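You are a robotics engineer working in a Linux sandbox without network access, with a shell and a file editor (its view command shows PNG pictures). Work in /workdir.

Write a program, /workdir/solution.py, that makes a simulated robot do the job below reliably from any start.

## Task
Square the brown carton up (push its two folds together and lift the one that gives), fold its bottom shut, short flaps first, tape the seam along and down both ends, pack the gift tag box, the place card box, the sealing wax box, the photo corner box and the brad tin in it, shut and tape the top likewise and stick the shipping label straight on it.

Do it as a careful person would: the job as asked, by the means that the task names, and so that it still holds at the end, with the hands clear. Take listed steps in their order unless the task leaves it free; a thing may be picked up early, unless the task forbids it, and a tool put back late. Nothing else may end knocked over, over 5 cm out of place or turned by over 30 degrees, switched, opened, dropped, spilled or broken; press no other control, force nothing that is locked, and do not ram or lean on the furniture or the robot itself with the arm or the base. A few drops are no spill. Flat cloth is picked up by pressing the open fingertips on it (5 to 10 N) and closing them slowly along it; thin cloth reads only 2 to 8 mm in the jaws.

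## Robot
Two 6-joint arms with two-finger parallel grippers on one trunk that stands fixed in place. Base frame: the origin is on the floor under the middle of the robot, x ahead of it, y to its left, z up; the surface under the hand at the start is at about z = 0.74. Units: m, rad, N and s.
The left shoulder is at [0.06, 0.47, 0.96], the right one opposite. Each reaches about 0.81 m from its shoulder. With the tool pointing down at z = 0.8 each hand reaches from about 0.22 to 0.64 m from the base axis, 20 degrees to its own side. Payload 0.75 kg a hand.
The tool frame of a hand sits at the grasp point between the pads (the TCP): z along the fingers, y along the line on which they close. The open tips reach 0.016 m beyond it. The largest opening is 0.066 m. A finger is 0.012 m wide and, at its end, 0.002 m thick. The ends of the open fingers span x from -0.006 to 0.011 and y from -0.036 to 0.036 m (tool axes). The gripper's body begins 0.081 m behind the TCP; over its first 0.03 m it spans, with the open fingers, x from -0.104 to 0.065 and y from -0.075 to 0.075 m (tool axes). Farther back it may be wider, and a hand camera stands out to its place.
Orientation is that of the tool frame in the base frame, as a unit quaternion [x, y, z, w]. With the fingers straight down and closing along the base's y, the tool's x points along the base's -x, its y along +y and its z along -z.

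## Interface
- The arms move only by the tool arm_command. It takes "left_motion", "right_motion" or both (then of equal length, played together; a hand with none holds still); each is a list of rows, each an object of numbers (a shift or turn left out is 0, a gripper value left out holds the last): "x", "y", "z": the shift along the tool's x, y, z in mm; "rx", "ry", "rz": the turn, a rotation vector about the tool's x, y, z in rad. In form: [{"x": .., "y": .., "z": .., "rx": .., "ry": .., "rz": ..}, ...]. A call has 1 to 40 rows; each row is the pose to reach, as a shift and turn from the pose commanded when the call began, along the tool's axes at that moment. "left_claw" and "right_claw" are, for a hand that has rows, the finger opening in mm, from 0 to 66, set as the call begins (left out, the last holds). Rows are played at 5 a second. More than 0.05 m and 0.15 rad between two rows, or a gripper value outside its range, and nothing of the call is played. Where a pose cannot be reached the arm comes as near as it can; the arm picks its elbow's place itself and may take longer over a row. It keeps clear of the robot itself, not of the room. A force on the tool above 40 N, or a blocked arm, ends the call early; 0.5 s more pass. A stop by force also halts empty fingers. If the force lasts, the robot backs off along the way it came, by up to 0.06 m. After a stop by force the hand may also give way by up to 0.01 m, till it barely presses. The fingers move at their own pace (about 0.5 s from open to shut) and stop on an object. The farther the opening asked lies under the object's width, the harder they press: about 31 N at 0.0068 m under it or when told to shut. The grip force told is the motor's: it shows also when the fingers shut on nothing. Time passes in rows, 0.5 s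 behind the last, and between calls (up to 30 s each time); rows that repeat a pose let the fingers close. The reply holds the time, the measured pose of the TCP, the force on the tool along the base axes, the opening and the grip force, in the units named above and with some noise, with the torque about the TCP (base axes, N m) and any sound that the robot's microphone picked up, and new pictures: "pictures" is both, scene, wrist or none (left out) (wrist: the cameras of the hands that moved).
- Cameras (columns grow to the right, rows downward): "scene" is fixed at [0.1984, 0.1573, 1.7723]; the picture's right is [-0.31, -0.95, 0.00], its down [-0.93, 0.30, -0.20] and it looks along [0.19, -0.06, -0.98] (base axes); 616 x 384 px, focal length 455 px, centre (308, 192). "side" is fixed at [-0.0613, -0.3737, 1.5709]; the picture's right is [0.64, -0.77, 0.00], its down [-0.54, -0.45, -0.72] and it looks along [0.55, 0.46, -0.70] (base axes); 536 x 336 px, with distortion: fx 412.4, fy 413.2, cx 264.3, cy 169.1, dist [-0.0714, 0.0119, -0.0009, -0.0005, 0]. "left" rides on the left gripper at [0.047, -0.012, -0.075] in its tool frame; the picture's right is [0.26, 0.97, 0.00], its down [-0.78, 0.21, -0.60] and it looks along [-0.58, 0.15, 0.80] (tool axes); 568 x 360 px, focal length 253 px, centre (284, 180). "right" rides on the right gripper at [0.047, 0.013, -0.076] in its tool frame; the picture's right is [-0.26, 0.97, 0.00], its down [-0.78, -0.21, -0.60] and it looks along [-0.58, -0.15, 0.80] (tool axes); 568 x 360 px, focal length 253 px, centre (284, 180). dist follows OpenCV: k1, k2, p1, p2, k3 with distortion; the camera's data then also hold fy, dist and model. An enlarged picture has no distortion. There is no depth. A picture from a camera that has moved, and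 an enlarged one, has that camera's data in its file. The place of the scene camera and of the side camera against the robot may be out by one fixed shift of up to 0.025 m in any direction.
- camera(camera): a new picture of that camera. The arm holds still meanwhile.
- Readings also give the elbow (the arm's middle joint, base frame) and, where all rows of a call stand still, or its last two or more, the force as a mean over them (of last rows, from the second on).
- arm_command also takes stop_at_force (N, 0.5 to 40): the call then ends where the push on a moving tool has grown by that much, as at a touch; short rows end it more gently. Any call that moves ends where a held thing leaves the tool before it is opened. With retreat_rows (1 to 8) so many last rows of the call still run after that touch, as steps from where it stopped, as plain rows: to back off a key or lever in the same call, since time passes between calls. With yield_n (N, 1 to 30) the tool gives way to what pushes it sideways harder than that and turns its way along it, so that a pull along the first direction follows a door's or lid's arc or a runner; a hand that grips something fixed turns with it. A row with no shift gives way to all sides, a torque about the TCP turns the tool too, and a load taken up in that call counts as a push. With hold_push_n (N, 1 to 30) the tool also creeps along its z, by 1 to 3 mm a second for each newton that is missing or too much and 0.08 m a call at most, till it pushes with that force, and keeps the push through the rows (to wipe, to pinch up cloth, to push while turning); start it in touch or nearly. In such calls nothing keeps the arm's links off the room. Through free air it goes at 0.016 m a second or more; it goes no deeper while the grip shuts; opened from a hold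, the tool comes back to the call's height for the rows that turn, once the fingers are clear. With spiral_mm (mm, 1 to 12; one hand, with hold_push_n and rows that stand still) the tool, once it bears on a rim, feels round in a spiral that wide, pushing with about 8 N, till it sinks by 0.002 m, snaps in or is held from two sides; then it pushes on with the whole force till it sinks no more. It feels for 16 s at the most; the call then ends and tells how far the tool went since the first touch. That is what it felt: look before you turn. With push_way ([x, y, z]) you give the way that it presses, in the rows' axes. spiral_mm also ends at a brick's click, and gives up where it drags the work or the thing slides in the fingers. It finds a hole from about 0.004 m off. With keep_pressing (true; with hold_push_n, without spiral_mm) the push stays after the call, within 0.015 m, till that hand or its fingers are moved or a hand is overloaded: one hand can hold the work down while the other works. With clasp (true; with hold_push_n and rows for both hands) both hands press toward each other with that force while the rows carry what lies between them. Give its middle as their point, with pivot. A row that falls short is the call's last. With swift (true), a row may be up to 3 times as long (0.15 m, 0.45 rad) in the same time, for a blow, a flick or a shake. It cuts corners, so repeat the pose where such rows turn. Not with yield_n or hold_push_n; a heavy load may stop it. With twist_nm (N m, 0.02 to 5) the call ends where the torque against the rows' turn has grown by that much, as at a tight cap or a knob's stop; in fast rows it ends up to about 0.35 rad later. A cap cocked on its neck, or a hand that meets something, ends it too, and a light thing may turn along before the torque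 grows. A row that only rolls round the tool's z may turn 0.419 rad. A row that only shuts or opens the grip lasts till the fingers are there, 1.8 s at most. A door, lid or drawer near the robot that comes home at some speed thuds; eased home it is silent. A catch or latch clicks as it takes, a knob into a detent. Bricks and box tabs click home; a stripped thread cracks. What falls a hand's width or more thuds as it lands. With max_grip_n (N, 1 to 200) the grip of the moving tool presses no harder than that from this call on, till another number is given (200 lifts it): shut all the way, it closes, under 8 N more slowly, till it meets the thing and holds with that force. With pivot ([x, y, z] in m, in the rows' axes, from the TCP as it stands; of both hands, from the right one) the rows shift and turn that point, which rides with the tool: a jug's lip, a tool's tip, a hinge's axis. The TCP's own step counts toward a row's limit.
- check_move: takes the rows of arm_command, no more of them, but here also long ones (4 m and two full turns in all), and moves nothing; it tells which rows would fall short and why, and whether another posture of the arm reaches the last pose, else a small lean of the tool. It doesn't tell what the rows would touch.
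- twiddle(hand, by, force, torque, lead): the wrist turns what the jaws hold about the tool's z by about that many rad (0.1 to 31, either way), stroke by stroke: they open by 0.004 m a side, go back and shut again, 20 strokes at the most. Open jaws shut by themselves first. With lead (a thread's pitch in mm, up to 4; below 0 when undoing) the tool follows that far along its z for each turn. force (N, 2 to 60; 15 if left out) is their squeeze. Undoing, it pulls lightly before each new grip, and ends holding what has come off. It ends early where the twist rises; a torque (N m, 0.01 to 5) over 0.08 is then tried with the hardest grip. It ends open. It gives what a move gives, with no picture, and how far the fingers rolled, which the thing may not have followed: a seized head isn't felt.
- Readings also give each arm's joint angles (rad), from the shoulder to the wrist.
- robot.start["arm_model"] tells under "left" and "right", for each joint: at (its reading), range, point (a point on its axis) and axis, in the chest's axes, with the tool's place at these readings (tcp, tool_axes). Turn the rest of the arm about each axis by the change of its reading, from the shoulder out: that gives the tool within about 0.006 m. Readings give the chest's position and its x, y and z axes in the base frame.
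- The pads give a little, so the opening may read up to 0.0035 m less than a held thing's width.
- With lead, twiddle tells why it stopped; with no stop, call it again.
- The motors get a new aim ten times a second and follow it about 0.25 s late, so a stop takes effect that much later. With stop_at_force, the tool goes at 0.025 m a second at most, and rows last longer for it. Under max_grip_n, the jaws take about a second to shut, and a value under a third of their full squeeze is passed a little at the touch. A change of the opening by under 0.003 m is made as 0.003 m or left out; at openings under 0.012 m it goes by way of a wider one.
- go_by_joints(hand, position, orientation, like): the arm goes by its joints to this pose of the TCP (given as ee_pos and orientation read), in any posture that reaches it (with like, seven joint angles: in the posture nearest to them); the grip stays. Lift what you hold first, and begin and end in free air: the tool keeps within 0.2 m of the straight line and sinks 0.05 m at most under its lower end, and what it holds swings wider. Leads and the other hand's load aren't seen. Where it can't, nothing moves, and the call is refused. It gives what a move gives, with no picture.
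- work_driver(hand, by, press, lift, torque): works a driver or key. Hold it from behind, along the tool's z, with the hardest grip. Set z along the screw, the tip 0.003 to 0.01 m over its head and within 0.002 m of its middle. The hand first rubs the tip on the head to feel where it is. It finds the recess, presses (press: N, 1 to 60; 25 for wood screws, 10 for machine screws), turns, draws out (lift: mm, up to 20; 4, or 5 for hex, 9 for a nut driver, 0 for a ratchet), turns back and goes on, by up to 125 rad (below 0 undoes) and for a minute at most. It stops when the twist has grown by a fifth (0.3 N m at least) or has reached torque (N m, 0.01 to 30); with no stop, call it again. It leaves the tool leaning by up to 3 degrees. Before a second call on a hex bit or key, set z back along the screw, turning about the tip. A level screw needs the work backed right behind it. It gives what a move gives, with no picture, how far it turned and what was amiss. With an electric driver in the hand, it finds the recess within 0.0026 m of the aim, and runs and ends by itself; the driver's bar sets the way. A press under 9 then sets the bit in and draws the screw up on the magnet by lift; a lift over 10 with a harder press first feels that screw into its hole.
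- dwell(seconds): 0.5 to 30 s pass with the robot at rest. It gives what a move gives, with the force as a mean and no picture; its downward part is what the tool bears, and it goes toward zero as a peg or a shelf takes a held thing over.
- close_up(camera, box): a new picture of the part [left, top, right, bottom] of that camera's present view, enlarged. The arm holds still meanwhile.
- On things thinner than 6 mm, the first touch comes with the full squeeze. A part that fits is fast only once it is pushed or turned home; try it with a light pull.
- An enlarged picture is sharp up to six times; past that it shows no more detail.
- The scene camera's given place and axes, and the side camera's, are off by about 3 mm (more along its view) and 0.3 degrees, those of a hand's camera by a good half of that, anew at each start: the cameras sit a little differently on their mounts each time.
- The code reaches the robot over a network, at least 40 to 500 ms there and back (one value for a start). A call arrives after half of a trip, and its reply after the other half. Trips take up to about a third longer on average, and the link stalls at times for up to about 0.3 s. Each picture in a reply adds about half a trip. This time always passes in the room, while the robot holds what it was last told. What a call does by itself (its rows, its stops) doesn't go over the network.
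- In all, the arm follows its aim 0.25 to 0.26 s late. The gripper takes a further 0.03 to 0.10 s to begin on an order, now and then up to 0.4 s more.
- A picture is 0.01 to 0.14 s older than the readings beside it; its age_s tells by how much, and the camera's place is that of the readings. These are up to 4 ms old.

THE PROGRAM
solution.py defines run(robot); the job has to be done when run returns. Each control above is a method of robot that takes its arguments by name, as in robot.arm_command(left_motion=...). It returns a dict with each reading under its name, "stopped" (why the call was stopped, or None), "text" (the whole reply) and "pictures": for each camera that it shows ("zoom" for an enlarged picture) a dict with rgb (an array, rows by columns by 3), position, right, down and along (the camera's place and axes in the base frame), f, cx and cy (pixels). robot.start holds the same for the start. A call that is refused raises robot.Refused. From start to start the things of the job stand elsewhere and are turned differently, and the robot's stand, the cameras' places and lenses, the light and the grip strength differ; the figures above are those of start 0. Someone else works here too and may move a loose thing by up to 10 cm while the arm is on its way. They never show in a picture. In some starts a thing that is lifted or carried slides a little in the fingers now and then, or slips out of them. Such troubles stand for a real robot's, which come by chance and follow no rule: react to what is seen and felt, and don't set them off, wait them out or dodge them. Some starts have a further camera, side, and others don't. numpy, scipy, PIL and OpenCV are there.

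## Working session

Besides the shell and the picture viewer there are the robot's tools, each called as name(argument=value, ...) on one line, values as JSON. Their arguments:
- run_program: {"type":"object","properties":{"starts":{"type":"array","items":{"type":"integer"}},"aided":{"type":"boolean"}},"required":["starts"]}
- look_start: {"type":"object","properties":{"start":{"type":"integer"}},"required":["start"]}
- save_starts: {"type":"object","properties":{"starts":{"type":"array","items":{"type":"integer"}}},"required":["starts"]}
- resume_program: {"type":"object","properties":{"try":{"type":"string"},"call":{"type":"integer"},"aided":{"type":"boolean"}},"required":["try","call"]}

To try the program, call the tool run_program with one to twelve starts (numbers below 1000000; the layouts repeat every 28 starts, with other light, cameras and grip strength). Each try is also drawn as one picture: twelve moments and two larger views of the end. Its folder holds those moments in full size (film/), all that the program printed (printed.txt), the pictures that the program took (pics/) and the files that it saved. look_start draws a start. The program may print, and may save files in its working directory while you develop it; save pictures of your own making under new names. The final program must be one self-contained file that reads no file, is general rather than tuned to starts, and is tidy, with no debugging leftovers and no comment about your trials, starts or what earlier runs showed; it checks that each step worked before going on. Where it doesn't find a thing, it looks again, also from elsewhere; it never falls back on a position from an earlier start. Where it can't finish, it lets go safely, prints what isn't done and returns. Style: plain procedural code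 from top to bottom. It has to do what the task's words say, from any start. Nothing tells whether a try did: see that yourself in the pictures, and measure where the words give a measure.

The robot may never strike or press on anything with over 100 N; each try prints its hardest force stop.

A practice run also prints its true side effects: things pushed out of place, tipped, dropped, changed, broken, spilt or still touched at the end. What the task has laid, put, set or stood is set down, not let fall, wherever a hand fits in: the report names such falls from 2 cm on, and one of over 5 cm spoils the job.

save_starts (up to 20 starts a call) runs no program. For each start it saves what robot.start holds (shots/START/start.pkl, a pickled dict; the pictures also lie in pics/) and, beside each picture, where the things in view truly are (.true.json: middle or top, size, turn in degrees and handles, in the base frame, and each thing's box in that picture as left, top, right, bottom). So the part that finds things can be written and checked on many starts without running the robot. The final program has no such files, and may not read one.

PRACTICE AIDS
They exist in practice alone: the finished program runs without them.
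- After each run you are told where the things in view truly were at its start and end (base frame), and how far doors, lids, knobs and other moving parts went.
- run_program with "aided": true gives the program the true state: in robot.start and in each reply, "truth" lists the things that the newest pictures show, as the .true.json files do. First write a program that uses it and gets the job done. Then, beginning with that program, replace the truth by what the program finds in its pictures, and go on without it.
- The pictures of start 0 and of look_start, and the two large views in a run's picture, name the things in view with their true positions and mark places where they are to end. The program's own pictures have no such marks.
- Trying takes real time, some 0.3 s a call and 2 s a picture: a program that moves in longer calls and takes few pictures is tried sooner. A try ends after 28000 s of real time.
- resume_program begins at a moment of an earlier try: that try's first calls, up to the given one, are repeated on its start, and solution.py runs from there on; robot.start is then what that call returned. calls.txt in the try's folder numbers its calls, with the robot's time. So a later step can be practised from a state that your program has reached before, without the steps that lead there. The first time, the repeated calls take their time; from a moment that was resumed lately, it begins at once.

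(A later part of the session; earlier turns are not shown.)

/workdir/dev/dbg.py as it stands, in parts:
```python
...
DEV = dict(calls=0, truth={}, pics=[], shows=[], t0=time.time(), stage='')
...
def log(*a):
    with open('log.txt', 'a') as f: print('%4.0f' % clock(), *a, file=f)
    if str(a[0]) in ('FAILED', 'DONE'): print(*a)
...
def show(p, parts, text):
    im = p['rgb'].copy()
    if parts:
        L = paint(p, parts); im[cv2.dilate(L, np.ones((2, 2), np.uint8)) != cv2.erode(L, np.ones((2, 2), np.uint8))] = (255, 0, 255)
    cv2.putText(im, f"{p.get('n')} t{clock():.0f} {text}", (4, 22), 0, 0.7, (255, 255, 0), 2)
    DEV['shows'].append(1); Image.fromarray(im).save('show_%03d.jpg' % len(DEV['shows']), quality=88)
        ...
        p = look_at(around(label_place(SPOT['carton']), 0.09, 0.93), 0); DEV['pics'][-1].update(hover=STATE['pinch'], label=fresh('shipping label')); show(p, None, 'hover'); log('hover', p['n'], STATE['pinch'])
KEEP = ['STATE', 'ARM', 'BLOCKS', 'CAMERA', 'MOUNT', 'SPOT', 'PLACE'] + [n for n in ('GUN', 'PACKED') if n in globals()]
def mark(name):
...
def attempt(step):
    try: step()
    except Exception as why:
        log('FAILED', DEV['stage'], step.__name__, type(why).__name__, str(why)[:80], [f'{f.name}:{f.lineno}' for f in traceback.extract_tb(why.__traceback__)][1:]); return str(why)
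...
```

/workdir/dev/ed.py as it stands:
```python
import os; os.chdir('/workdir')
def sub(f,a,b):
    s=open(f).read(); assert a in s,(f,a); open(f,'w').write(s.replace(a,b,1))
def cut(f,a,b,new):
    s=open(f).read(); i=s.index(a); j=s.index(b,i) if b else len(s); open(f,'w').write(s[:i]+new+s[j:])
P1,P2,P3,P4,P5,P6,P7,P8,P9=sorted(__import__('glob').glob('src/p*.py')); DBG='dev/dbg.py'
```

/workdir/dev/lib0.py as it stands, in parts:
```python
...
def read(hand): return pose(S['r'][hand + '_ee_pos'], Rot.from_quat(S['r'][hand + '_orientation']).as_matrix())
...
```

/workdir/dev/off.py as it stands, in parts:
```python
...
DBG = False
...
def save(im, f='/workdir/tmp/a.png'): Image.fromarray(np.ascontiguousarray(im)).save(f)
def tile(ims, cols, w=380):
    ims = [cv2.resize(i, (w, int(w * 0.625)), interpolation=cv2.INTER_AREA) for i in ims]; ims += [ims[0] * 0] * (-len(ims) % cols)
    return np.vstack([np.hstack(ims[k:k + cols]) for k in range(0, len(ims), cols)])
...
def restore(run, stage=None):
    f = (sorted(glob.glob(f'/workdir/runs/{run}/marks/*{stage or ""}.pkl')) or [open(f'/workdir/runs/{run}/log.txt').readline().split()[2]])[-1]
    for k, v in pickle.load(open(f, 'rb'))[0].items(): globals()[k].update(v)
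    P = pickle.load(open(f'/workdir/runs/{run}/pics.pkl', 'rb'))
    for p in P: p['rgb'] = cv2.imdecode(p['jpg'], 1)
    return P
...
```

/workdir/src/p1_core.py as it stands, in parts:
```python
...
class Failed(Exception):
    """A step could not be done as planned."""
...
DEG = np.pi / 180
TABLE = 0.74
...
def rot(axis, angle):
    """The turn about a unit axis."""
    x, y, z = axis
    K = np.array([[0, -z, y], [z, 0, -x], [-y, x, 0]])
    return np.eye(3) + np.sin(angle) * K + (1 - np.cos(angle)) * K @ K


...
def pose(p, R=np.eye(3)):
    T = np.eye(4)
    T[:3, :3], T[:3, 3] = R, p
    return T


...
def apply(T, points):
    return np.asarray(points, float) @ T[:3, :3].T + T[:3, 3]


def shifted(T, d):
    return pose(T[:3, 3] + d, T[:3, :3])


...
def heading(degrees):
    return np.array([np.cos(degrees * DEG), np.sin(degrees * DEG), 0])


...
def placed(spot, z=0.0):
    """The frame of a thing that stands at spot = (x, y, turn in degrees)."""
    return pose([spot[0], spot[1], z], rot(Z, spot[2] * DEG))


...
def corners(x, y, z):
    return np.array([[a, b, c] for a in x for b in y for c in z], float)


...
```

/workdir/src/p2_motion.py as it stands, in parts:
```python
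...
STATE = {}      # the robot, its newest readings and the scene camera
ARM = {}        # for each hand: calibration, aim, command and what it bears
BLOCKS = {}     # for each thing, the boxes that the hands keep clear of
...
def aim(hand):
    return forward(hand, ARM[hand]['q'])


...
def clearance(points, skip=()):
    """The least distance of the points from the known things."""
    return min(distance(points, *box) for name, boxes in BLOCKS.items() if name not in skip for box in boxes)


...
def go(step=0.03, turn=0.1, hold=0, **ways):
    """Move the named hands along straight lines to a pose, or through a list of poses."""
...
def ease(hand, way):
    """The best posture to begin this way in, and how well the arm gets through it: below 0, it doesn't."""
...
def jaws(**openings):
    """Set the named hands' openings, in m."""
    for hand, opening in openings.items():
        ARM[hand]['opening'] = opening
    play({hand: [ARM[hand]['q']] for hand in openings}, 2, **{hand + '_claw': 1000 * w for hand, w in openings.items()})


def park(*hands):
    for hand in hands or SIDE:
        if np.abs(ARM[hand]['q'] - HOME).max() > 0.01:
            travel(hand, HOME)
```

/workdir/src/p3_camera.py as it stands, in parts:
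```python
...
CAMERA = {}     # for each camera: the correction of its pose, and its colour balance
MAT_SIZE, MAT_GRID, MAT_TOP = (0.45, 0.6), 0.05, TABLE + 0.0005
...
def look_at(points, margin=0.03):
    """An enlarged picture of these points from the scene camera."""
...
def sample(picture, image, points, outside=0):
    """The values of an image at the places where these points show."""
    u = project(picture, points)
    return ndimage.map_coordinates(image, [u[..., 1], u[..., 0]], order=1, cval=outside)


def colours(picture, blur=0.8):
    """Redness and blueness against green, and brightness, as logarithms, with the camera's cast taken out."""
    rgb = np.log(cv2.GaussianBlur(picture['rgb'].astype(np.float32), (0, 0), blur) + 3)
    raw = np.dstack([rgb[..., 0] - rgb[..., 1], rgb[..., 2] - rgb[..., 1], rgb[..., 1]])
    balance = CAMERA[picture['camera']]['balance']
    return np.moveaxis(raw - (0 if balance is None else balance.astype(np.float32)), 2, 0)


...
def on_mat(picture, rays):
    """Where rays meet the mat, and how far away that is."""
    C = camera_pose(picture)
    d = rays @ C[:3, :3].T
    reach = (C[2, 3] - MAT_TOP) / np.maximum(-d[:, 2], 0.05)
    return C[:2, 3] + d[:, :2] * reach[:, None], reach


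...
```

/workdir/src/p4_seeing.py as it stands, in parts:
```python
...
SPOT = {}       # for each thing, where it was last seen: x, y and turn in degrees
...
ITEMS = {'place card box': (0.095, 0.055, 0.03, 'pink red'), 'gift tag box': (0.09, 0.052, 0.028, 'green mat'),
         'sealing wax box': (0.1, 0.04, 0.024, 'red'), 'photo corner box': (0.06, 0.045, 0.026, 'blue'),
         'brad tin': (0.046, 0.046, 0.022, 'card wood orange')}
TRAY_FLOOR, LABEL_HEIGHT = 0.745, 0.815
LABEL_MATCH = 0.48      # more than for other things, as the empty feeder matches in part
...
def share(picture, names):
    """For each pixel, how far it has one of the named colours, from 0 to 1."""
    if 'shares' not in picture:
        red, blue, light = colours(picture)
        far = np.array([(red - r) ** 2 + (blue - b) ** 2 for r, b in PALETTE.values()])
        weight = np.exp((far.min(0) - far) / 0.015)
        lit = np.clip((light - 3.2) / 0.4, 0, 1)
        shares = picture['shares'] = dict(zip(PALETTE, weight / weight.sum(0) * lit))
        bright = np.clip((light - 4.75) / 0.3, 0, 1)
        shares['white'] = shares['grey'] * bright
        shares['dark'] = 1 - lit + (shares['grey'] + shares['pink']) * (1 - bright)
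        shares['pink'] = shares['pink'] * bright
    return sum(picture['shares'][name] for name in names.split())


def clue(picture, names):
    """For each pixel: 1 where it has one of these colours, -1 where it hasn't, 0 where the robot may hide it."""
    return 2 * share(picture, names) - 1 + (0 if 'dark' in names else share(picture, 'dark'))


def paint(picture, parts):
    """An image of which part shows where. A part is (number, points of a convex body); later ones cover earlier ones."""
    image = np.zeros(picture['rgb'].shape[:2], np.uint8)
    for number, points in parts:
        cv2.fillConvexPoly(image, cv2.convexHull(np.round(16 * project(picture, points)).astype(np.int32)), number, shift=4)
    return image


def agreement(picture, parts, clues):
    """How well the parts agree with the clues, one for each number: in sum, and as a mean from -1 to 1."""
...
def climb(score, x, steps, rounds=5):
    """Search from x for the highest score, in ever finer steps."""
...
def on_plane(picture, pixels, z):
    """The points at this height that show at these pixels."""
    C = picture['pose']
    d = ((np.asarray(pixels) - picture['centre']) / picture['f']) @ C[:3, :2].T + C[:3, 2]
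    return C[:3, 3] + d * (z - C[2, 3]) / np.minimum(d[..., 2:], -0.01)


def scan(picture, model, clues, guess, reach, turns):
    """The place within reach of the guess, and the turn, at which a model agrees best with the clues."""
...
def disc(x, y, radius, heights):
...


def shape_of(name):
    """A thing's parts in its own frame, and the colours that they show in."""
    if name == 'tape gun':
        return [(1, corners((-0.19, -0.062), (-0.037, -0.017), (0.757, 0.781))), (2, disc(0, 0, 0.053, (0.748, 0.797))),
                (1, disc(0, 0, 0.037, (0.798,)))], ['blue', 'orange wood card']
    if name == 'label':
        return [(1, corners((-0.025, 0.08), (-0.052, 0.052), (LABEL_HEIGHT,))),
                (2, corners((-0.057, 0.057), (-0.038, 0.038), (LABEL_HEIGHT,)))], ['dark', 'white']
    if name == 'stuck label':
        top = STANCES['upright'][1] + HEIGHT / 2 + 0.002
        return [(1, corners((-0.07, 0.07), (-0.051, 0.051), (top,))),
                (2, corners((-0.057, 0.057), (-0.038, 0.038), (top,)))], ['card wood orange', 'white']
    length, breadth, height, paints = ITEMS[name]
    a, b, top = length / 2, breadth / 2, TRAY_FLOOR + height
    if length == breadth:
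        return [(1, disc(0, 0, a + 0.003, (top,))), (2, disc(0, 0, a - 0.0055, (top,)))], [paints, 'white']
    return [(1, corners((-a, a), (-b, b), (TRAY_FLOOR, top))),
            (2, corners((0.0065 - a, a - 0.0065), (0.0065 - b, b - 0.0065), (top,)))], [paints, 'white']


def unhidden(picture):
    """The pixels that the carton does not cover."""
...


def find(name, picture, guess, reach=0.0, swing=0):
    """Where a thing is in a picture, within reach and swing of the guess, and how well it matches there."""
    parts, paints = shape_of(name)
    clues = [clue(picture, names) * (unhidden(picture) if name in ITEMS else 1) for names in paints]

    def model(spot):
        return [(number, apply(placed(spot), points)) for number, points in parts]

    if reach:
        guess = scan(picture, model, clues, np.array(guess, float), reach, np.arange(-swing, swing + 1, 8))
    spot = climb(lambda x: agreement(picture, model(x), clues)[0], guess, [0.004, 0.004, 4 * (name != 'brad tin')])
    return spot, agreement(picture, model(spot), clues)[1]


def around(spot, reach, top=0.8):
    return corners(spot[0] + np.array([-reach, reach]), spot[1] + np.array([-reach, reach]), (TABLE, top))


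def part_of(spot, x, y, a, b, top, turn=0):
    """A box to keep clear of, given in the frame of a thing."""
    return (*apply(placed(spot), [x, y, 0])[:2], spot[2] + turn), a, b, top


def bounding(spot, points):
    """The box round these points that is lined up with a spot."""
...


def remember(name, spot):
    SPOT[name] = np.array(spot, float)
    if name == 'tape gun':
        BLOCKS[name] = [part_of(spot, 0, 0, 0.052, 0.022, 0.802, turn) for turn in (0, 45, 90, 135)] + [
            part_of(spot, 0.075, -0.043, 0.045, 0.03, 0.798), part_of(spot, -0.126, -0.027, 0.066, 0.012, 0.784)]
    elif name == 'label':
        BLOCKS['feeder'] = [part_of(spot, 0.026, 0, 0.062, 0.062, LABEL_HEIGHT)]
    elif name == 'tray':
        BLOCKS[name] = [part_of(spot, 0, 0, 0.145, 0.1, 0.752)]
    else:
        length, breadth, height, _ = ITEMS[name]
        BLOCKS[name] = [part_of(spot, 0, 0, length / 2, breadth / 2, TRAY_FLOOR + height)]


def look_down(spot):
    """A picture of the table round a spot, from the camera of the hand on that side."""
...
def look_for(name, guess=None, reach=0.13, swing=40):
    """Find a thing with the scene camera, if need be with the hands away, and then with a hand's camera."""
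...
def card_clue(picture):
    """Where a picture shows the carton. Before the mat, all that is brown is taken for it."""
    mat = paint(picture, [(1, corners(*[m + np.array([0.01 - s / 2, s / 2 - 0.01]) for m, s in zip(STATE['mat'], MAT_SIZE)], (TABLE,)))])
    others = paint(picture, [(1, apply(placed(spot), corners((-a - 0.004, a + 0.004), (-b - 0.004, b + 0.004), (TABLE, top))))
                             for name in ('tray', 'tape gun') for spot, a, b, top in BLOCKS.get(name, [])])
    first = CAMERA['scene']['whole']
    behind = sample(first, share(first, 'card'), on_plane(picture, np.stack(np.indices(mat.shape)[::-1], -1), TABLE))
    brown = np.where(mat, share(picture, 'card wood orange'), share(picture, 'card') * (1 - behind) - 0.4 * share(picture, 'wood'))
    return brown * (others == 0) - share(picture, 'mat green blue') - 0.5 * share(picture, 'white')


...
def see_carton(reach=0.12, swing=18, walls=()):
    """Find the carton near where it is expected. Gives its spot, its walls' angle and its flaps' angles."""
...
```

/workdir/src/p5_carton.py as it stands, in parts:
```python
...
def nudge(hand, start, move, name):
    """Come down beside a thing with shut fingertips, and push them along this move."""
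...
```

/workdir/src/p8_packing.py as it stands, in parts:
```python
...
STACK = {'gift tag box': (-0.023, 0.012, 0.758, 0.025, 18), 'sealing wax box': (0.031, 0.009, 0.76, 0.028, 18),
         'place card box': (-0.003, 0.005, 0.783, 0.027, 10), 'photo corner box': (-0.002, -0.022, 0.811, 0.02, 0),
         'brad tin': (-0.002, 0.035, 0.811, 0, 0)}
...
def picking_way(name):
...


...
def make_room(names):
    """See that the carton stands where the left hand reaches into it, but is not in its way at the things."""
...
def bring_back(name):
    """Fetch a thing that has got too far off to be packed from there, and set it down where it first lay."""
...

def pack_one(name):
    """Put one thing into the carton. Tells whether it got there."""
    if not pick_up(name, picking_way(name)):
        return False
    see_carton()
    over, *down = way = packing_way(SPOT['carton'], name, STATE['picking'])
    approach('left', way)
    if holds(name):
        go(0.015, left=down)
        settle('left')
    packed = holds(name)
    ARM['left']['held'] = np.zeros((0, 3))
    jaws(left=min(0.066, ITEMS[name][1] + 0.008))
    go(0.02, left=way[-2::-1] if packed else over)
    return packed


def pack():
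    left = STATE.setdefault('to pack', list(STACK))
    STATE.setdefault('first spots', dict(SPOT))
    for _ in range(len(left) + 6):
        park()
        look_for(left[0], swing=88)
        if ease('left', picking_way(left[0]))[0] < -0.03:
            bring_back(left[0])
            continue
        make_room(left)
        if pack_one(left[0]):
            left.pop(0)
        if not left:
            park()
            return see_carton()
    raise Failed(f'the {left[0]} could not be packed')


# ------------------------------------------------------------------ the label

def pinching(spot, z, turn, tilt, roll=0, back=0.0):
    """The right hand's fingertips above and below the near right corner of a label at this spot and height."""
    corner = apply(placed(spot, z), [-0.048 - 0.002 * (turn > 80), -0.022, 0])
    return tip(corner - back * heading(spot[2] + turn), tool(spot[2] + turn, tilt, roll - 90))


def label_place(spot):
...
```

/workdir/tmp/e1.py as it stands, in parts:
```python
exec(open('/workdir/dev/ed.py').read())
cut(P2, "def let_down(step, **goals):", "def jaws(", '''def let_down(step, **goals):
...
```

View /workdir/tmp/a.png

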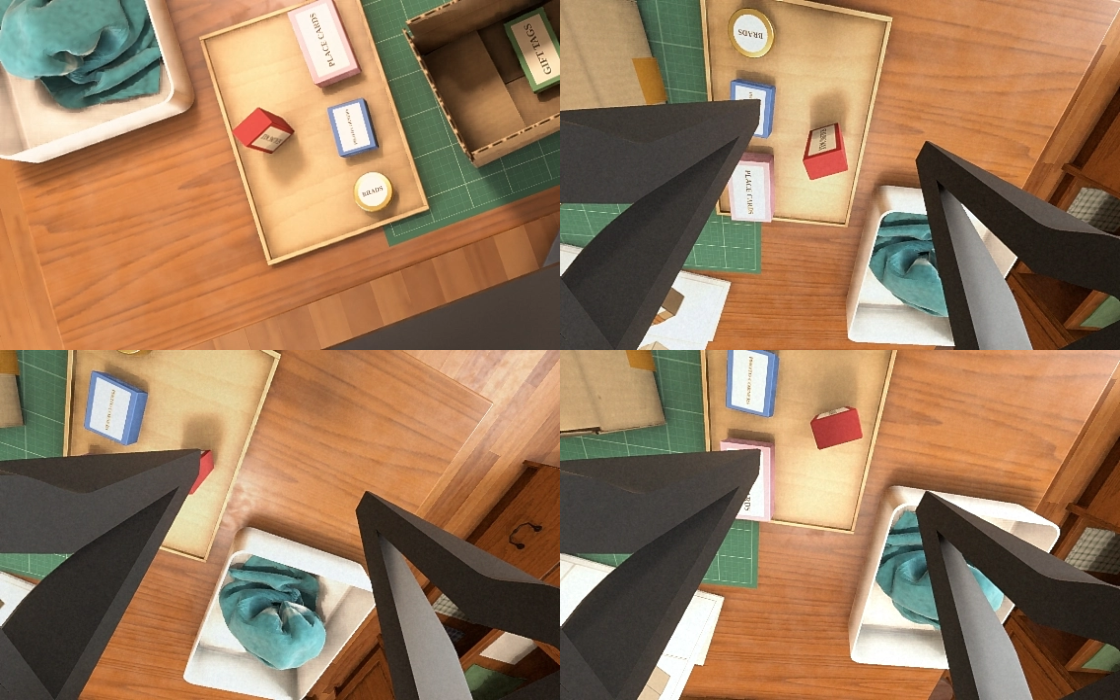

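```bash
cd /workdir; cat > tmp/e.py <<'EOF'
exec(open('/workdir/dev/ed.py').read())
sub(P4, """TRAY_FLOOR, LABEL_HEIGHT =""", """# The ways that such a thing may come to rest, and how each one rests now. One that stands has its label toward its -y.
ITEM_RESTS = {'label up': np.eye(3), 'label down': rot(X, np.pi), 'on its side': rot(X, np.pi / 2),
              'on its end': rot(X, np.pi / 2) @ rot(Z, np.pi / 2)}
REST = dict.fromkeys(ITEMS, 'label up')
TRAY_FLOOR, LABEL_HEIGHT =""")
sub(P4, """    a, b, top = length / 2, breadth / 2, TRAY_FLOOR + height
    if length == breadth:
        return [(1, disc(0, 0, a + 0.003, (top,))), (2, disc(0, 0, a - 0.0055, (top,)))], [paints, 'white']
    return [(1, corners((-a, a), (-b, b), (TRAY_FLOOR, top))),
            (2, corners((0.0065 - a, a - 0.0065), (0.0065 - b, b - 0.0065), (top,)))], [paints, 'white']
""", """    a, b, rest = length / 2, breadth / 2, REST[name]
    if length != breadth:
        body, label = corners((-a, a), (-b, b), (0, height)), corners((0.0065 - a, a - 0.0065), (0.0065 - b, b - 0.0065), (height,))
    elif rest == 'label up':
        return [(1, disc(0, 0, a + 0.003, (TRAY_FLOOR + height,))), (2, disc(0, 0, a - 0.0055, (TRAY_FLOOR + height,)))], [paints, 'white']
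    else:
        body, label, paints = disc(0, 0, a, (0, height)), disc(0, 0, a - 0.0055, (height,)), 'orange'
    body, label = ((points - height / 2 * Z) @ ITEM_RESTS[rest].T for points in (body, label))
    lift = (TRAY_FLOOR - body[:, 2].min()) * Z
    return [(1, body + lift), (2, label + lift)], [paints, 'white'] if rest == 'label up' else [paints]
""")
s = open(P4).read()
a, b = s.index('def find(name'), s.index('def around(')
s = s[:a] + '''def on_mat(picture, margin):
    """The pixels that show the mat and so much round it, or what stands before it."""
    return paint(picture, [(1, corners(*[m + np.array([-1, 1]) * (s / 2 + margin) for m, s in zip(STATE['mat'], MAT_SIZE)], (TABLE,)))]) > 0


def fit(name, pictures, guess, reach, swing):
    """Where a thing is in these pictures, within reach and swing of the guess, and how well it matches: as a mean and in sum."""
    parts, paints = shape_of(name)
    clues = [[clue(picture, names) * (unhidden(picture) if name in ITEMS else 1) for names in paints] for picture in pictures]
    if len(paints) == 1 and 'mat' in paints[0]:
        tray = apply(placed(SPOT['tray']), corners((-0.145, 0.145), (-0.1, 0.1), (0.751,)))
        clues = [[field * (~on_mat(picture, 0.012) | (paint(picture, [(1, tray)]) > 0))] for picture, (field,) in zip(pictures, clues)]

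    def model(picture, spot):
        bodies = [(number, apply(placed(spot), points)) for number, points in parts]
        hidden = name in ITEMS and (bodies[1][1].mean(0) - bodies[0][1].mean(0)) @ (picture['pose'][:3, 3] - bodies[1][1].mean(0)) < -1e-6
        return bodies[:1] if hidden else bodies

    def match(spot):
        return np.mean([agreement(picture, model(picture, spot), fields) for picture, fields in zip(pictures, clues)], 0)

    if reach:
        guess = scan(pictures[0], lambda x: model(pictures[0], x), clues[0], np.array(guess, float), reach, np.arange(-swing, swing + 1, 8))
    spot = climb(lambda x: match(x)[0], guess, [0.004, 0.004, 4])
    return spot, *match(spot)[::-1]


def find(name, picture, guess, reach=0.0, swing=0):
    return fit(name, [picture], guess, reach, swing)[:2]


''' + s[b:]
open(P4, 'w').write(s)
sub(P4, """        length, breadth, height, _ = ITEMS[name]
        BLOCKS[name] = [part_of(spot, 0, 0, length / 2, breadth / 2, TRAY_FLOOR + height)]
""", """        BLOCKS[name] = [bounding(spot, apply(placed(spot), shape_of(name)[0][0][1]))]
""")
sub(P4, """    mat = paint(picture, [(1, corners(*[m + np.array([0.01 - s / 2, s / 2 - 0.01]) for m, s in zip(STATE['mat'], MAT_SIZE)], (TABLE,)))])
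""", """    mat = on_mat(picture, -0.01)
""")
sub(P8, """def pack_one(name):""", '''def search_thing(name):
    """Find a thing to pack that may have fallen, however it has come to rest."""
    def best(pictures, guess, reach):
        fits = {}
        for REST[name] in ITEM_RESTS:
            fits[REST[name]] = fit(name, pictures, guess, reach, 180)
        REST[name] = max(fits, key=lambda rest: fits[rest][2] * fits[rest][1])
        return fits[REST[name]][:2]

    see_carton()
    first = STATE['first spots'][name]
    for step in None, (0, 0), (0, -0.1), (0.1, 0), (-0.1, 0):
        spot = best([look_down(first[:2] + step) if step else look_at(around(first, 0.25), 0)], first, 0.3)[0]
        BLOCKS[name] = [part_of(spot, 0, 0, 0.05, 0.05, 0.85)]
        near = look_down(spot)
        park()
        spot, match = best([look_at(around(spot, 0.1), 0), near], spot, 0.05)
        if match > 0.3:
            return remember(name, spot)
    raise Failed(f'the {name} is not to be seen')


def topple(name):
    """Push over a thing that stands on its side or end, to where there is room for it."""
    (spot, a, b, top), skip = BLOCKS[name][0], (name, 'tray', 'table')
    middle = np.r_[spot[:2], top - 0.009]

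    def worth(way):
        fallen = corners((-a, 0, a), way * (b + np.linspace(0, top - TRAY_FLOOR, 5)), (TRAY_FLOOR,))
        free = min(clearance(apply(placed(spot), fallen), skip), clearance(middle[None] - way * (b + 0.02) * heading(spot[2] + 90), skip))
        return min(free, 0.005) + 0.002 * way * np.sign((STATE['first spots'][name] - spot)[:2] @ heading(spot[2] + 90)[:2]) + 0.001 * way

    toward = max((1, -1), key=worth) * heading(spot[2] + 90)
    nudge('left', middle - (b + 0.015) * toward, 0.05 * toward, name)


def pack_one(name):''')
s = open(P8).read()
a, b = s.index('def pack():'), s.index('# ------------------------------------------------------------------ the label')
s = s[:a] + '''def pack():
    left = STATE.setdefault('to pack', list(STACK))
    STATE.setdefault('first spots', dict(SPOT))
    for _ in range(len(left) + 8):
        park()
        name, before = left[0], STATE.get('tried')
        STATE['tried'] = name
        if name == before:
            search_thing(name)
        else:
            look_for(name, swing=88)
        if 'label' not in REST[name]:
            topple(name)
        elif ease('left', picking_way(name))[0] < -0.03:
            bring_back(name)
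        else:
            make_room(left)
            if pack_one(name):
                left.pop(0)
        if not left:
            park()
            return see_carton()
    raise Failed(f'the {left[0]} could not be packed')


''' + s[b:]
open(P8, 'w').write(s)
sub(DBG, "KEEP = ['STATE',", """_fit = fit
def fit(name, pictures, guess, reach, swing):
    r = _fit(name, pictures, guess, reach, swing)
    if swing == 180:
        DEV.setdefault('fits', []).append('%s %d/%.2f' % (REST[name][-4:], r[2], r[1]))
        if REST[name] == 'on its end': log('fits', name[:5], [p['n'] for p in pictures], *DEV.pop('fits'))
    return r
_search_thing = search_thing
def search_thing(name):
    _search_thing(name); t = DEV['truth'].get(name); log('FOUND', name, REST[name], np.round(SPOT[name] * [1000, 1000, 1]).astype(int), *([np.round(np.array(t['centre']) * 1000).astype(int), t['yaw']] if t else []))
    show(DEV['last'], [(1, apply(placed(SPOT[name]), shape_of(name)[0][0][1]))], 'FOUND ' + REST[name])
KEEP = ['REST', 'STATE',""")
EOF
python3 tmp/e.py; cat > tmp/extra.py <<'EOF'
def experiment():
    DEV['stage'] = 'pack'; rng = np.random.RandomState(SEED); real = pick_up; count = {}
    def dropping(name, way):
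        ok = real(name, way); count[name] = count.get(name, 0) + 1
        if ok and count[name] <= DROPS:
            T = shifted(way[1], rng.uniform(0.1, 0.15) * Z); pitch, roll = rng.uniform(20, 75), rng.uniform(-40, 40)
            for k in (1, 0.7, 0.4, 0):
                goal = T @ pose([0, 0, 0], rot(Y, -k * pitch * DEG * np.sign((T[:3, 0])[2] + 1e-9) * -1) @ rot(X, k * roll * DEG))
                try: go(left=goal); break
                except Failed: pass
            log('DROP', name, int(k * pitch), int(k * roll), 'tilt %.0f' % (np.arccos(-aim('left')[2, 2]) / DEG))
            ARM['left']['held'] = np.zeros((0, 3)); jaws(left=0.066); go(left=way[2]); return False
        return ok
    globals()['pick_up'] = dropping
    for _ in range(6):
        if not attempt(pack): break
        attempt(let_go)
        if len(STATE['to pack']) > 1 and _ % 2: STATE['to pack'].pop(0)
    log('DONE', STATE['to pack'])
SEED, DROPS = 1, 2
EOF
./mk; cat > tmp/r6.py <<'EOF'
exec(open('/workdir/dev/off.py').read())
P = restore('128_start71', 'pack'); name='sealing wax box'; SPOT['carton']=P[105]['spots']['carton']
for pics,guess,reach in (([P[105]],SPOT[name],0.3),([P[105],P[109]],(0.43,0.435,0),0.05)):
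  for REST[name] in ITEM_RESTS:
    t=time.time(); r=fit(name,pics,guess,reach,180); print(REST[name], np.round(r[0],3), round(r[1],2), int(r[2]), round(time.time()-t,1))
EOF
python3 tmp/r6.py
```

```text
label up [ 0.527  0.667 59.75 ] 0.01 51 0.5
label down [  0.373   0.163 110.75 ] 0.0 0 0.3
on its side [  0.366   0.158 118.75 ] 0.0 0 0.3
on its end [  0.435   0.437 -64.25 ] 0.42 947 0.3
label up [  0.509   0.43  -36.   ] -0.06 -285 0.5
label down [  0.459   0.459 -95.75 ] -0.37 -1310 0.3
on its side [  0.445   0.458 -64.   ] -0.16 -449 0.3
on its end [  0.435   0.437 -64.5  ] 0.41 892 0.3
```

```bash
cd /workdir; sed -i 's/key=lambda rest: fits\[rest\]\[2\] \* fits\[rest\]\[1\])/key=lambda rest: fits[rest][2])/; s/        if match > 0.3:\n            return remember/XX/' src/p8_packing.py; python3 - <<'EOF'
exec(open('/workdir/dev/ed.py').read())
sub(P8, """        if match > 0.3:
            return remember(name, spot)""", """        if match > 0.22:
            return remember(name, spot)""")
EOF
./mk
```

```text
(no output)
```

resume_program(try="128_start71", call=395, aided=true)

```text
start 71: the program ran to its end; ended at 1181 s after 408 calls; force stops 0; side effects: none; picture: runs/146_start71/film.png
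truly, at the start (base frame, m): brown carton middle [0.436, 0.148, 0.742], turned -90.0 degrees; gift tag box middle [0.518, 0.432, 0.759], turned -94.0 degrees; brown carton inside top [0.394, 0.148, 0.818], turned -90.0 degrees; place card box middle [0.517, 0.342, 0.76], turned -88.0 degrees; sealing wax box middle [0.383, 0.433, 0.757], turned -88.0 degrees; photo corner box middle [0.407, 0.343, 0.758], turned -94.0 degrees; brad tin middle [0.327, 0.344, 0.756], turned -91.0 degrees; shipping label middle [0.365, -0.387, 0.815], turned -82.0 degrees; brown carton back bottom flap middle [0.35, -0.002, 0.751], turned to 0.0 degrees (shut 90.0, open 0.0); brown carton front bottom flap middle [0.349, 0.148, 0.742], turned to 0.0 degrees (shut 90.0, open 0.0); brown carton back wall middle [0.436, -0.002, 0.751], turned to 178.0 degrees (shut 90.0, open 0.0); brown carton left bottom flap middle [0.353, 0.183, 0.748], turned to 0.0 degrees (shut 90.0, open 0.0); order tray middle [0.432, 0.388, 0.745], turned -91.0 degrees; brown carton left wall middle [0.435, 0.183, 0.748], turned to 2.0 degrees (shut 90.0, open 0.0); brown carton back top flap middle [0.522, -0.001, 0.751], turned to 0.0 degrees (shut 90.0, open 0.0); brown carton front top flap middle [0.522, 0.149, 0.742], turned to 0.0 degrees (shut 90.0, open 0.0)
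truly, at the end (base frame, m): brown carton middle [0.334, 0.086, 0.79], turned 92.0 degrees; gift tag box middle [0.547, 0.462, 0.764], turned -42.0 degrees; brown carton inside top [0.411, 0.089, 0.748], turned 92.0 degrees; place card box middle [0.432, 0.065, 0.774], turned 95.0 degrees; sealing wax box middle [0.423, 0.12, 0.758], turned -88.0 degrees; photo corner box middle [0.389, 0.106, 0.792], turned -85.0 degrees; brad tin middle [0.252, 0.262, 0.751], turned -1.0 degrees; shipping label middle [0.365, -0.387, 0.815], turned -82.0 degrees; label feeder middle [0.391, -0.383, 0.777], turned -82.0 degrees
truly, parts that move: brown carton back bottom flap turns from 90 (shut) to 0 (open) degrees: 0 at the start, -1.5 to 90.6 on the way, 90.2 at the end; brown carton front bottom flap turns from 90 (shut) to 0 (open) degrees: 0 at the start, -1.5 to 90.5 on the way, 90.3 at the end; brown carton back wall turns from 90 (shut) to 0 (open) degrees: 178 at the start, 53.5 to 178 on the way, 92.6 at the end; brown carton left bottom flap turns from 90 (shut) to 0 (open) degrees: 0 at the start, 0 to 160.5 on the way, 90 at the end; brown carton left wall turns from 90 (shut) to 0 (open) degrees: 2 at the start, 2 to 126.5 on the way, 87.4 at the end; brown carton back top flap turns from 90 (shut) to 0 (open) degrees: 0 at the start, -2.7 to 2.2 on the way, -1.4 at the end; brown carton front top flap turns from 90 (shut) to 0 (open) degrees: 0 at the start, -0.2 to 4.1 on the way, -0 at the end; brown carton left top flap turns from 90 (shut) to 0 (open) degrees: 0 at the start, 0 to 0 on the way, -0 at the end
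FAILED pack pack Failed the left hand cannot reach [0.66 0.63 0.85] ['pack:2331', 'bring_back:2258', 'dropping:2649', 'pick_up:2226', 'approach:496']
FAILED pack pack Failed the left hand cannot reach [0.66 0.63 0.85] ['pack:2331', 'bring_back:2258', 'dropping:2649', 'pick_up:2226', 'approach:496']
FAILED pack pack Failed the brad tin is not to be seen ['pack:2325', 'search_thing:2607', 'search_thing:2283']
FAILED pack pack Failed the brad tin is not to be seen ['pack:2325', 'search_thing:2607', 'search_thing:2283']
FAILED pack pack Failed the brad tin is not to be seen ['pack:2325', 'search_thing:2607', 'search_thing:2283']
FAILED pack pack Failed the brad tin is not to be seen ['pack:2325', 'search_thing:2607', 'search_thing:2283']
DONE ['brad tin']
```

```bash
cd /workdir; grep -E "DROP|FOUND|fits|NUDGE|STOP|FAILED|DONE" runs/146_start71/log.txt | cut -c1-150 | head -70
```

```text
 659 DROP gift tag box 59 -39 tilt 81
 665 fits gift  [6] l up 1370/0.72 down 2107/0.97 side 1842/0.97  end 1644/0.96
 671 fits gift  [8, 7] l up 2025/0.34 down 7810/0.91 side 6737/0.89  end 6336/0.93
 671 FOUND gift tag box label down [668 620 170] [548 462 764] -42.0
 679 fits gift  [12] l up 1373/0.73 down 2135/0.97 side 1843/0.97  end 1644/0.96
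 685 fits gift  [14, 13] l up 1993/0.35 down 7972/0.94 side 6701/0.88  end 6328/0.93
 685 FOUND gift tag box label down [664 624 104] [548 462 764] -42.0
 685 FAILED pack pack Failed the left hand cannot reach [0.66 0.63 0.85] ['pack:2331', 'bring_back:2258', 'dropping:2649', 'pick_up:2226', 'approach:4
 685 fits gift  [16] l up 1370/0.72 down 2134/0.97 side 1842/0.97  end 1643/0.96
 692 fits gift  [18, 17] l up 1937/0.34 down 8009/0.94 side 6697/0.88  end 6309/0.93
 692 FOUND gift tag box label down [661 620 106] [548 462 764] -42.0
 692 FAILED pack pack Failed the left hand cannot reach [0.66 0.63 0.85] ['pack:2331', 'bring_back:2258', 'dropping:2649', 'pick_up:2226', 'approach:4
 705 STOP arm_command stopped in row 8 (left hand): the held thing left the tool; the commanded p l [414 442 905] F[1 1 2] r [ 261 -699 1005] F[0 0 0]
 710 fits seali [23] l up -91/-0.06 down 0/0.00 side 0/0.00  end 310/0.36
 717 fits seali [25, 24] l up -3394/-0.57 down -1689/-0.28 side -153/-0.04  end 2074/0.56
 717 FOUND sealing wax box on its end [434 443 -78] [429 441 795] -78.0
 717 NUDGE sealing wax box [460 449 836] [-49 -10   0]
 731 fits seali [27] l up -91/-0.06 down 1230/0.77 side 1099/0.90  end 697/0.87
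 738 fits seali [29, 28] l up -1337/-0.24 down 5695/0.88 side 4395/0.91  end 2735/0.76
 738 FOUND sealing wax box label down [ 370  430 -168] [366 428 757] -79.0
 752 DROP sealing wax box 0 0 tilt 18
 758 fits seali [32] l up -92/-0.06 down 1229/0.78 side 1098/0.90  end 700/0.87
 765 fits seali [34, 33] l up -1358/-0.24 down 5695/0.88 side 4388/0.91  end 2680/0.74
 765 FOUND sealing wax box label down [370 430  14] [365 428 757] -78.0
 803 DROP place card box 39 -8 tilt 50
 808 fits place [41] l up 1420/0.67 down 0/0.00 side 0/0.00  end 44/0.03
 816 fits place [43, 42] l up 5994/0.71 down -2099/-0.27 side -687/-0.12  end -64/-0.06
 816 FOUND place card box label up [ 547  355 -356] [542 352 764] -86.0
 831 DROP place card box 17 5 tilt 28
 837 fits place [46] l up 1429/0.67 down 0/0.00 side 0/0.00  end 69/0.05
 844 fits place [48, 47] l up 5932/0.68 down -2026/-0.27 side -710/-0.13  end -67/-0.07
 844 FOUND place card box label up [ 542  357 -356] [538 354 764] -87.0
 890 DROP photo corner box 47 -26 tilt 53
 896 fits photo [55] l up 547/0.50 down 0/0.00 side 0/0.00  end 0/0.00
 904 fits photo [57, 56] l up 3002/0.68 down -1288/-0.30 side -940/-0.34  end -893/-0.38
 904 FOUND photo corner box label up [400 378 -28] [396 376 758] -119.0
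 919 DROP photo corner box 42 4 tilt 43
 924 fits photo [60] l up 511/0.47 down 0/0.00 side 0/0.00  end 0/0.00
 932 fits photo [62, 61] l up 2954/0.67 down -1360/-0.32 side -931/-0.34  end -897/-0.37
 932 FOUND photo corner box label up [ 376  375 -218] [372 372 758] -128.0
 970 DROP brad tin 30 24 tilt 38
 976 fits brad  [69] l up 138/0.20 down 0/0.00 side 0/0.00  end 0/0.00
 982 fits brad  [71, 70] l up 591/0.19 down -2582/-0.94 side -1388/-0.85  end -1388/-0.85
 987 fits brad  [72] l up 169/0.23 down 0/-0.00 side 8/0.01  end 8/0.01
 993 fits brad  [74, 73] l up 283/0.10 down -2715/-0.97 side -1573/-0.94  end -1573/-0.94
 998 fits brad  [75] l up 417/0.31 down 0/-0.00 side 0/0.00  end 0/0.00
1004 fits brad  [77, 76] l up 605/0.21 down -2585/-0.94 side -1406/-0.87  end -1406/-0.87
1009 fits brad  [78] l up 357/0.29 down 0/-0.00 side -26/-0.02  end -26/-0.02
1014 fits brad  [80, 79] l up 599/0.20 down -2572/-0.95 side -1393/-0.85  end -1393/-0.85
1020 fits brad  [81] l up 201/0.24 down 0/0.00 side -206/-0.17  end -206/-0.17
1026 fits brad  [83, 82] l up 581/0.19 down -2607/-0.94 side -1478/-0.80  end -1478/-0.80
1026 FAILED pack pack Failed the brad tin is not to be seen ['pack:2325', 'search_thing:2607', 'search_thing:2283']
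1028 fits brad  [85] l up 139/0.20 down 0/0.00 side 0/0.00  end 0/0.00
1034 fits brad  [87, 86] l up 595/0.20 down -2586/-0.94 side -1396/-0.85  end -1396/-0.85
1039 fits brad  [88] l up 218/0.26 down 0/0.00 side -28/-0.03  end -28/-0.03
1045 fits brad  [90, 89] l up 596/0.20 down -2507/-0.89 side -1379/-0.79  end -1379/-0.79
1050 fits brad  [91] l up 516/0.42 down 0/-0.00 side 0/0.00  end 0/0.00
1056 fits brad  [93, 92] l up 593/0.20 down -2576/-0.94 side -1378/-0.83  end -1378/-0.83
1060 fits brad  [94] l up 346/0.28 down 0/-0.00 side -35/-0.02  end -35/-0.02
1066 fits brad  [96, 95] l up 611/0.21 down -2592/-0.95 side -1399/-0.86  end -1399/-0.86
1071 fits brad  [97] l up 292/0.22 down 0/0.00 side 0/0.00  end 0/0.00
1077 fits brad  [99, 98] l up 263/0.08 down -2656/-1.00 side -1582/-0.93  end -1582/-0.93
1077 FAILED pack pack Failed the brad tin is not to be seen ['pack:2325', 'search_thing:2607', 'search_thing:2283']
1079 fits brad  [101] l up 138/0.20 down 0/0.00 side 0/0.00  end 0/0.00
1085 fits brad  [103, 102] l up 577/0.19 down -2590/-0.94 side -1405/-0.86  end -1405/-0.86
1090 fits brad  [104] l up 173/0.23 down 0/-0.00 side -38/-0.03  end -38/-0.03
1096 fits brad  [106, 105] l up 267/0.10 down -2715/-0.97 side -1574/-0.95  end -1574/-0.95
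1102 fits brad  [107] l up 545/0.45 down 0/-0.00 side 0/-0.00  end 0/-0.00
1108 fits brad  [109, 108] l up 597/0.21 down -2582/-0.95 side -1383/-0.85  end -1383/-0.85
1112 fits brad  [110] l up 349/0.28 down 0/-0.00 side -47/-0.03  end -47/-0.03
```

```bash
cd /workdir; cat > tmp/r2.py <<'EOF'
exec(open('/workdir/dev/off.py').read())
P = restore('146_start71')
ims=[P[n]['rgb'] for n in (6,69,71,75)]
save(tile(ims,2,560))
for n,pt in ((69,(0.252,0.262,0.762)),(71,(0.252,0.262,0.762)),(75,(0.252,0.262,0.762)),(6,(0.327,0.344+0.02,0.767)),(6,(0.327,0.344,0.767)),(6,(0.40,0.39,0.745)),(6,(0.30,0.53,0.74))):
    p=P[n]; c=colours(p); print(n, [round(float(sample(p,x,np.array([pt]))[0]),2) for x in c])
EOF
python3 tmp/r2.py
```

```text
69 [0.23, -0.66, 5.32]
71 [0.0, 0.0, 0.0]
75 [0.22, -0.67, 5.08]
6 [0.13, -0.4, 5.43]
6 [0.01, -0.11, 5.65]
6 [0.23, -0.34, 5.16]
6 [0.44, -0.51, 4.92]
```

View /workdir/tmp/a.png

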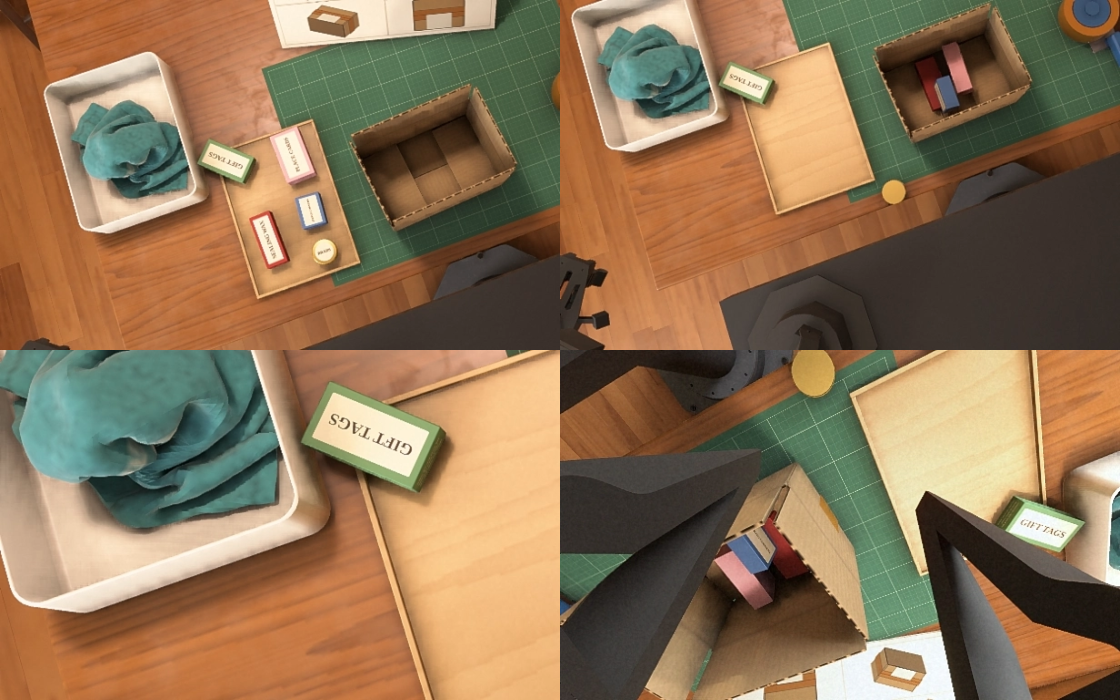

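```bash
cd /workdir; cat > tmp/e.py <<'EOF'
exec(open('/workdir/dev/ed.py').read())
sub(P4, """        shares['pink'] = shares['pink'] * bright
""", """        shares['pink'] = shares['pink'] * bright
        shares['gold'] = np.clip(2 - 10 * np.hypot(red - 0.23, np.clip(blue + 0.72, -9, 9)), 0, 1) * lit
""".replace("np.clip(blue + 0.72, -9, 9)", "blue + 0.72"))
sub(P4, "disc(0, 0, a - 0.0055, (height,)), 'orange'", "disc(0, 0, a - 0.0055, (height,)), 'gold'")
sub(P4, """    if len(paints) == 1 and 'mat' in paints[0]:
        tray = apply(placed(SPOT['tray']), corners((-0.145, 0.145), (-0.1, 0.1), (0.751,)))
        clues = [[field * (~on_mat(picture, 0.012) | (paint(picture, [(1, tray)]) > 0))] for picture, (field,) in zip(pictures, clues)]
""", """    if REST.get(name, 'label up') != 'label up':
        clues = [[field * was_free_of(picture, paints[0])] for picture, (field,) in zip(pictures, clues)]
""")
sub(P4, """def fit(name, pictures""", '''def ground_of(picture, z=TABLE):
    """For each pixel, the point at this height that it shows."""
    return on_plane(picture, np.stack(np.indices(picture['rgb'].shape[:2])[::-1], -1), z)


def was_free_of(picture, names):
    """The pixels that show the tray, or a place that had none of these colours at the start."""
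    first = CAMERA['scene']['whole']
    coloured = sample(first, ndimage.maximum_filter(ndimage.median_filter(share(first, names), 3), 7), ground_of(picture, 0.77)) > 0.5
    tray = paint(picture, [(1, apply(placed(SPOT['tray']), corners((-0.142, 0.142), (-0.097, 0.097), (0.751,))))])
    return (tray > 0) | ~coloured & ~(on_mat(picture, 0.012) & ('mat' in names))


def fit(name, pictures''')
sub(P4, "on_plane(picture, np.stack(np.indices(mat.shape)[::-1], -1), TABLE))", "ground_of(picture))")
EOF
python3 tmp/e.py; cat > tmp/r6.py <<'EOF'
exec(open('/workdir/dev/off.py').read())
P = restore('146_start71')
for name,pics,guess,reach in (('gift tag box',[6],(0.52,0.43,0),0.3),('gift tag box',[69,75],(0.55,0.46,0),0.05),('brad tin',[69],(0.33,0.34,0),0.3),('brad tin',[69,75],(0.25,0.26,0),0.05),('brad tin',[6],(0.33,0.34,0),0.3)):
  SPOT['carton']=P[pics[0]]['spots']['carton']; out=[]
  for REST[name] in ITEM_RESTS:
    r=fit(name,[P[n] for n in pics],guess,reach,180); out.append('%s %s %.2f %d'%(REST[name][-4:], np.round(r[0][:2]*1000).astype(int), r[1], r[2]))
  print(name, pics, ' | '.join(out))
EOF
python3 tmp/r6.py
```

```text
gift tag box [6] l up [553 465] 0.72 1354 | down [610 154] 0.00 0 | side [574 224] 0.00 0 |  end [636 175] 0.00 0
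gift tag box [69, 75] l up [554 464] 0.65 1508 | down [557 469] -0.21 -465 | side [542 476] -0.23 -352 |  end [564 478] -0.09 -179
brad tin [69] l up [507 546] 0.20 138 | down [255 265] 0.44 262 | side [253 265] 0.63 264 |  end [253 265] 0.63 264
brad tin [69, 75] l up [225 239] 0.18 219 | down [255 265] 0.61 838 | side [254 268] 0.75 650 |  end [254 268] 0.75 650
brad tin [6] l up [333 345] 0.80 645 | down [475 169] 0.00 0 | side [473 172] 0.00 0 |  end [473 172] 0.00 0
```

```bash
cd /workdir; sed -i 's/^SEED, DROPS = .*/SEED, DROPS = 2, 3/' tmp/extra.py; sed -i 's/    for _ in range(6):/    for _ in range(8):/; s/        if len(STATE\[.to pack.\]) > 1 and _ % 2.*/        if len(STATE["to pack"]) > 1 and (_ % 2) and STATE.get("was") == STATE["to pack"][0]: STATE["to pack"].pop(0)\n        STATE["was"] = STATE["to pack"][0]/' tmp/extra.py; ./mk; ./mc 128_start60 | tr ' ' '\n' | grep pack
```

```text
pack:396
```

resume_program(try="128_start60", call=396, aided=true)

```text
start 60: the program ran to its end; ended at 1910 s after 630 calls; force stops 0; side effects: order brads on the floor; order brads was dropped, not set down; picture: runs/147_start60/film.png
truly, at the start (base frame, m): brown carton middle [0.448, 0.06, 0.742], turned -87.0 degrees; gift tag box middle [0.52, 0.39, 0.759], turned -93.0 degrees; brown carton inside top [0.406, 0.057, 0.818], turned -87.0 degrees; place card box middle [0.52, 0.3, 0.76], turned -87.0 degrees; sealing wax box middle [0.385, 0.39, 0.757], turned -87.0 degrees; photo corner box middle [0.41, 0.3, 0.758], turned -93.0 degrees; brad tin middle [0.33, 0.3, 0.756], turned -90.0 degrees; shipping label middle [0.345, -0.457, 0.815], turned -67.0 degrees; order tray middle [0.435, 0.345, 0.745], turned -90.0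 degrees; brown carton back bottom flap middle [0.37, -0.095, 0.751], turned to 0.0 degrees (shut 90.0, open 0.0); brown carton front bottom flap middle [0.362, 0.055, 0.742], turned to 0.0 degrees (shut 90.0, open 0.0); brown carton left bottom flap middle [0.364, 0.09, 0.748], turned to 0.0 degrees (shut 90.0, open 0.0); brown carton right bottom flap middle [0.375, -0.129, 0.744], turned to -0.0 degrees (shut 90.0, open 0.0); brown carton left wall middle [0.446, 0.095, 0.748], turned to 2.0 degrees (shut 90.0, open 0.0); brown carton back wall middle [0.456, -0.09, 0.751], turned to 178.0 degrees (shut 90.0, open 0.0); brown carton left top flap middle [0.528, 0.099, 0.748], turned to 0.0 degrees (shut 90.0, open 0.0)
truly, at the end (base frame, m): brown carton middle [0.295, 0.082, 0.79], turned 89.0 degrees; gift tag box middle [0.389, 0.059, 0.76], turned 86.0 degrees; brown carton inside top [0.372, 0.08, 0.748], turned 89.0 degrees; place card box middle [0.377, 0.08, 0.788], turned -91.0 degrees; sealing wax box middle [0.384, 0.112, 0.758], turned -91.0 degrees; photo corner box middle [0.348, 0.081, 0.815], turned -92.0 degrees; brad tin middle [0.154, 0.324, 0.011], turned -31.0 degrees; shipping label middle [0.345, -0.457, 0.815], turned -67.0 degrees; label feeder middle [0.369, -0.447, 0.777], turned -67.0 degrees
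truly, parts that move: brown carton back bottom flap turns from 90 (shut) to 0 (open) degrees: 0 at the start, -1.5 to 90.5 on the way, 90.2 at the end; brown carton front bottom flap turns from 90 (shut) to 0 (open) degrees: 0 at the start, -1.5 to 90.4 on the way, 90.3 at the end; brown carton left bottom flap turns from 90 (shut) to 0 (open) degrees: 0 at the start, 0 to 159.7 on the way, 90 at the end; brown carton right bottom flap turns from 90 (shut) to 0 (open) degrees: -0 at the start, -0 to 164 on the way, 90 at the end; brown carton left wall turns from 90 (shut) to 0 (open) degrees: 2 at the start, 2 to 125.4 on the way, 87.4 at the end; brown carton back wall turns from 90 (shut) to 0 (open) degrees: 178 at the start, 54.6 to 178 on the way, 92.6 at the end; brown carton left top flap turns from 90 (shut) to 0 (open) degrees: 0 at the start, 0 to 0 on the way, 0 at the end; brown carton back top flap turns from 90 (shut) to 0 (open) degrees: 0 at the start, -2.2 to 2.8 on the way, 1.4 at the end
FAILED pack pack Failed the photo corner box could not be packed ['pack:2352']
FAILED pack pack Failed the brad tin is not to be seen ['pack:2338', 'search_thing:2620', 'search_thing:2296']
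FAILED pack pack Failed the brad tin is not to be seen ['pack:2338', 'search_thing:2620', 'search_thing:2296']
FAILED pack pack Failed the brad tin is not to be seen ['pack:2338', 'search_thing:2620', 'search_thing:2296']
FAILED pack pack Failed the brad tin is not to be seen ['pack:2338', 'search_thing:2620', 'search_thing:2296']
FAILED pack pack Failed the brad tin is not to be seen ['pack:2338', 'search_thing:2620', 'search_thing:2296']
FAILED pack pack Failed the brad tin is not to be seen ['pack:2338', 'search_thing:2620', 'search_thing:2296']
FAILED pack pack Failed the brad tin is not to be seen ['pack:2338', 'search_thing:2620', 'search_thing:2296']
DONE ['brad tin']
```

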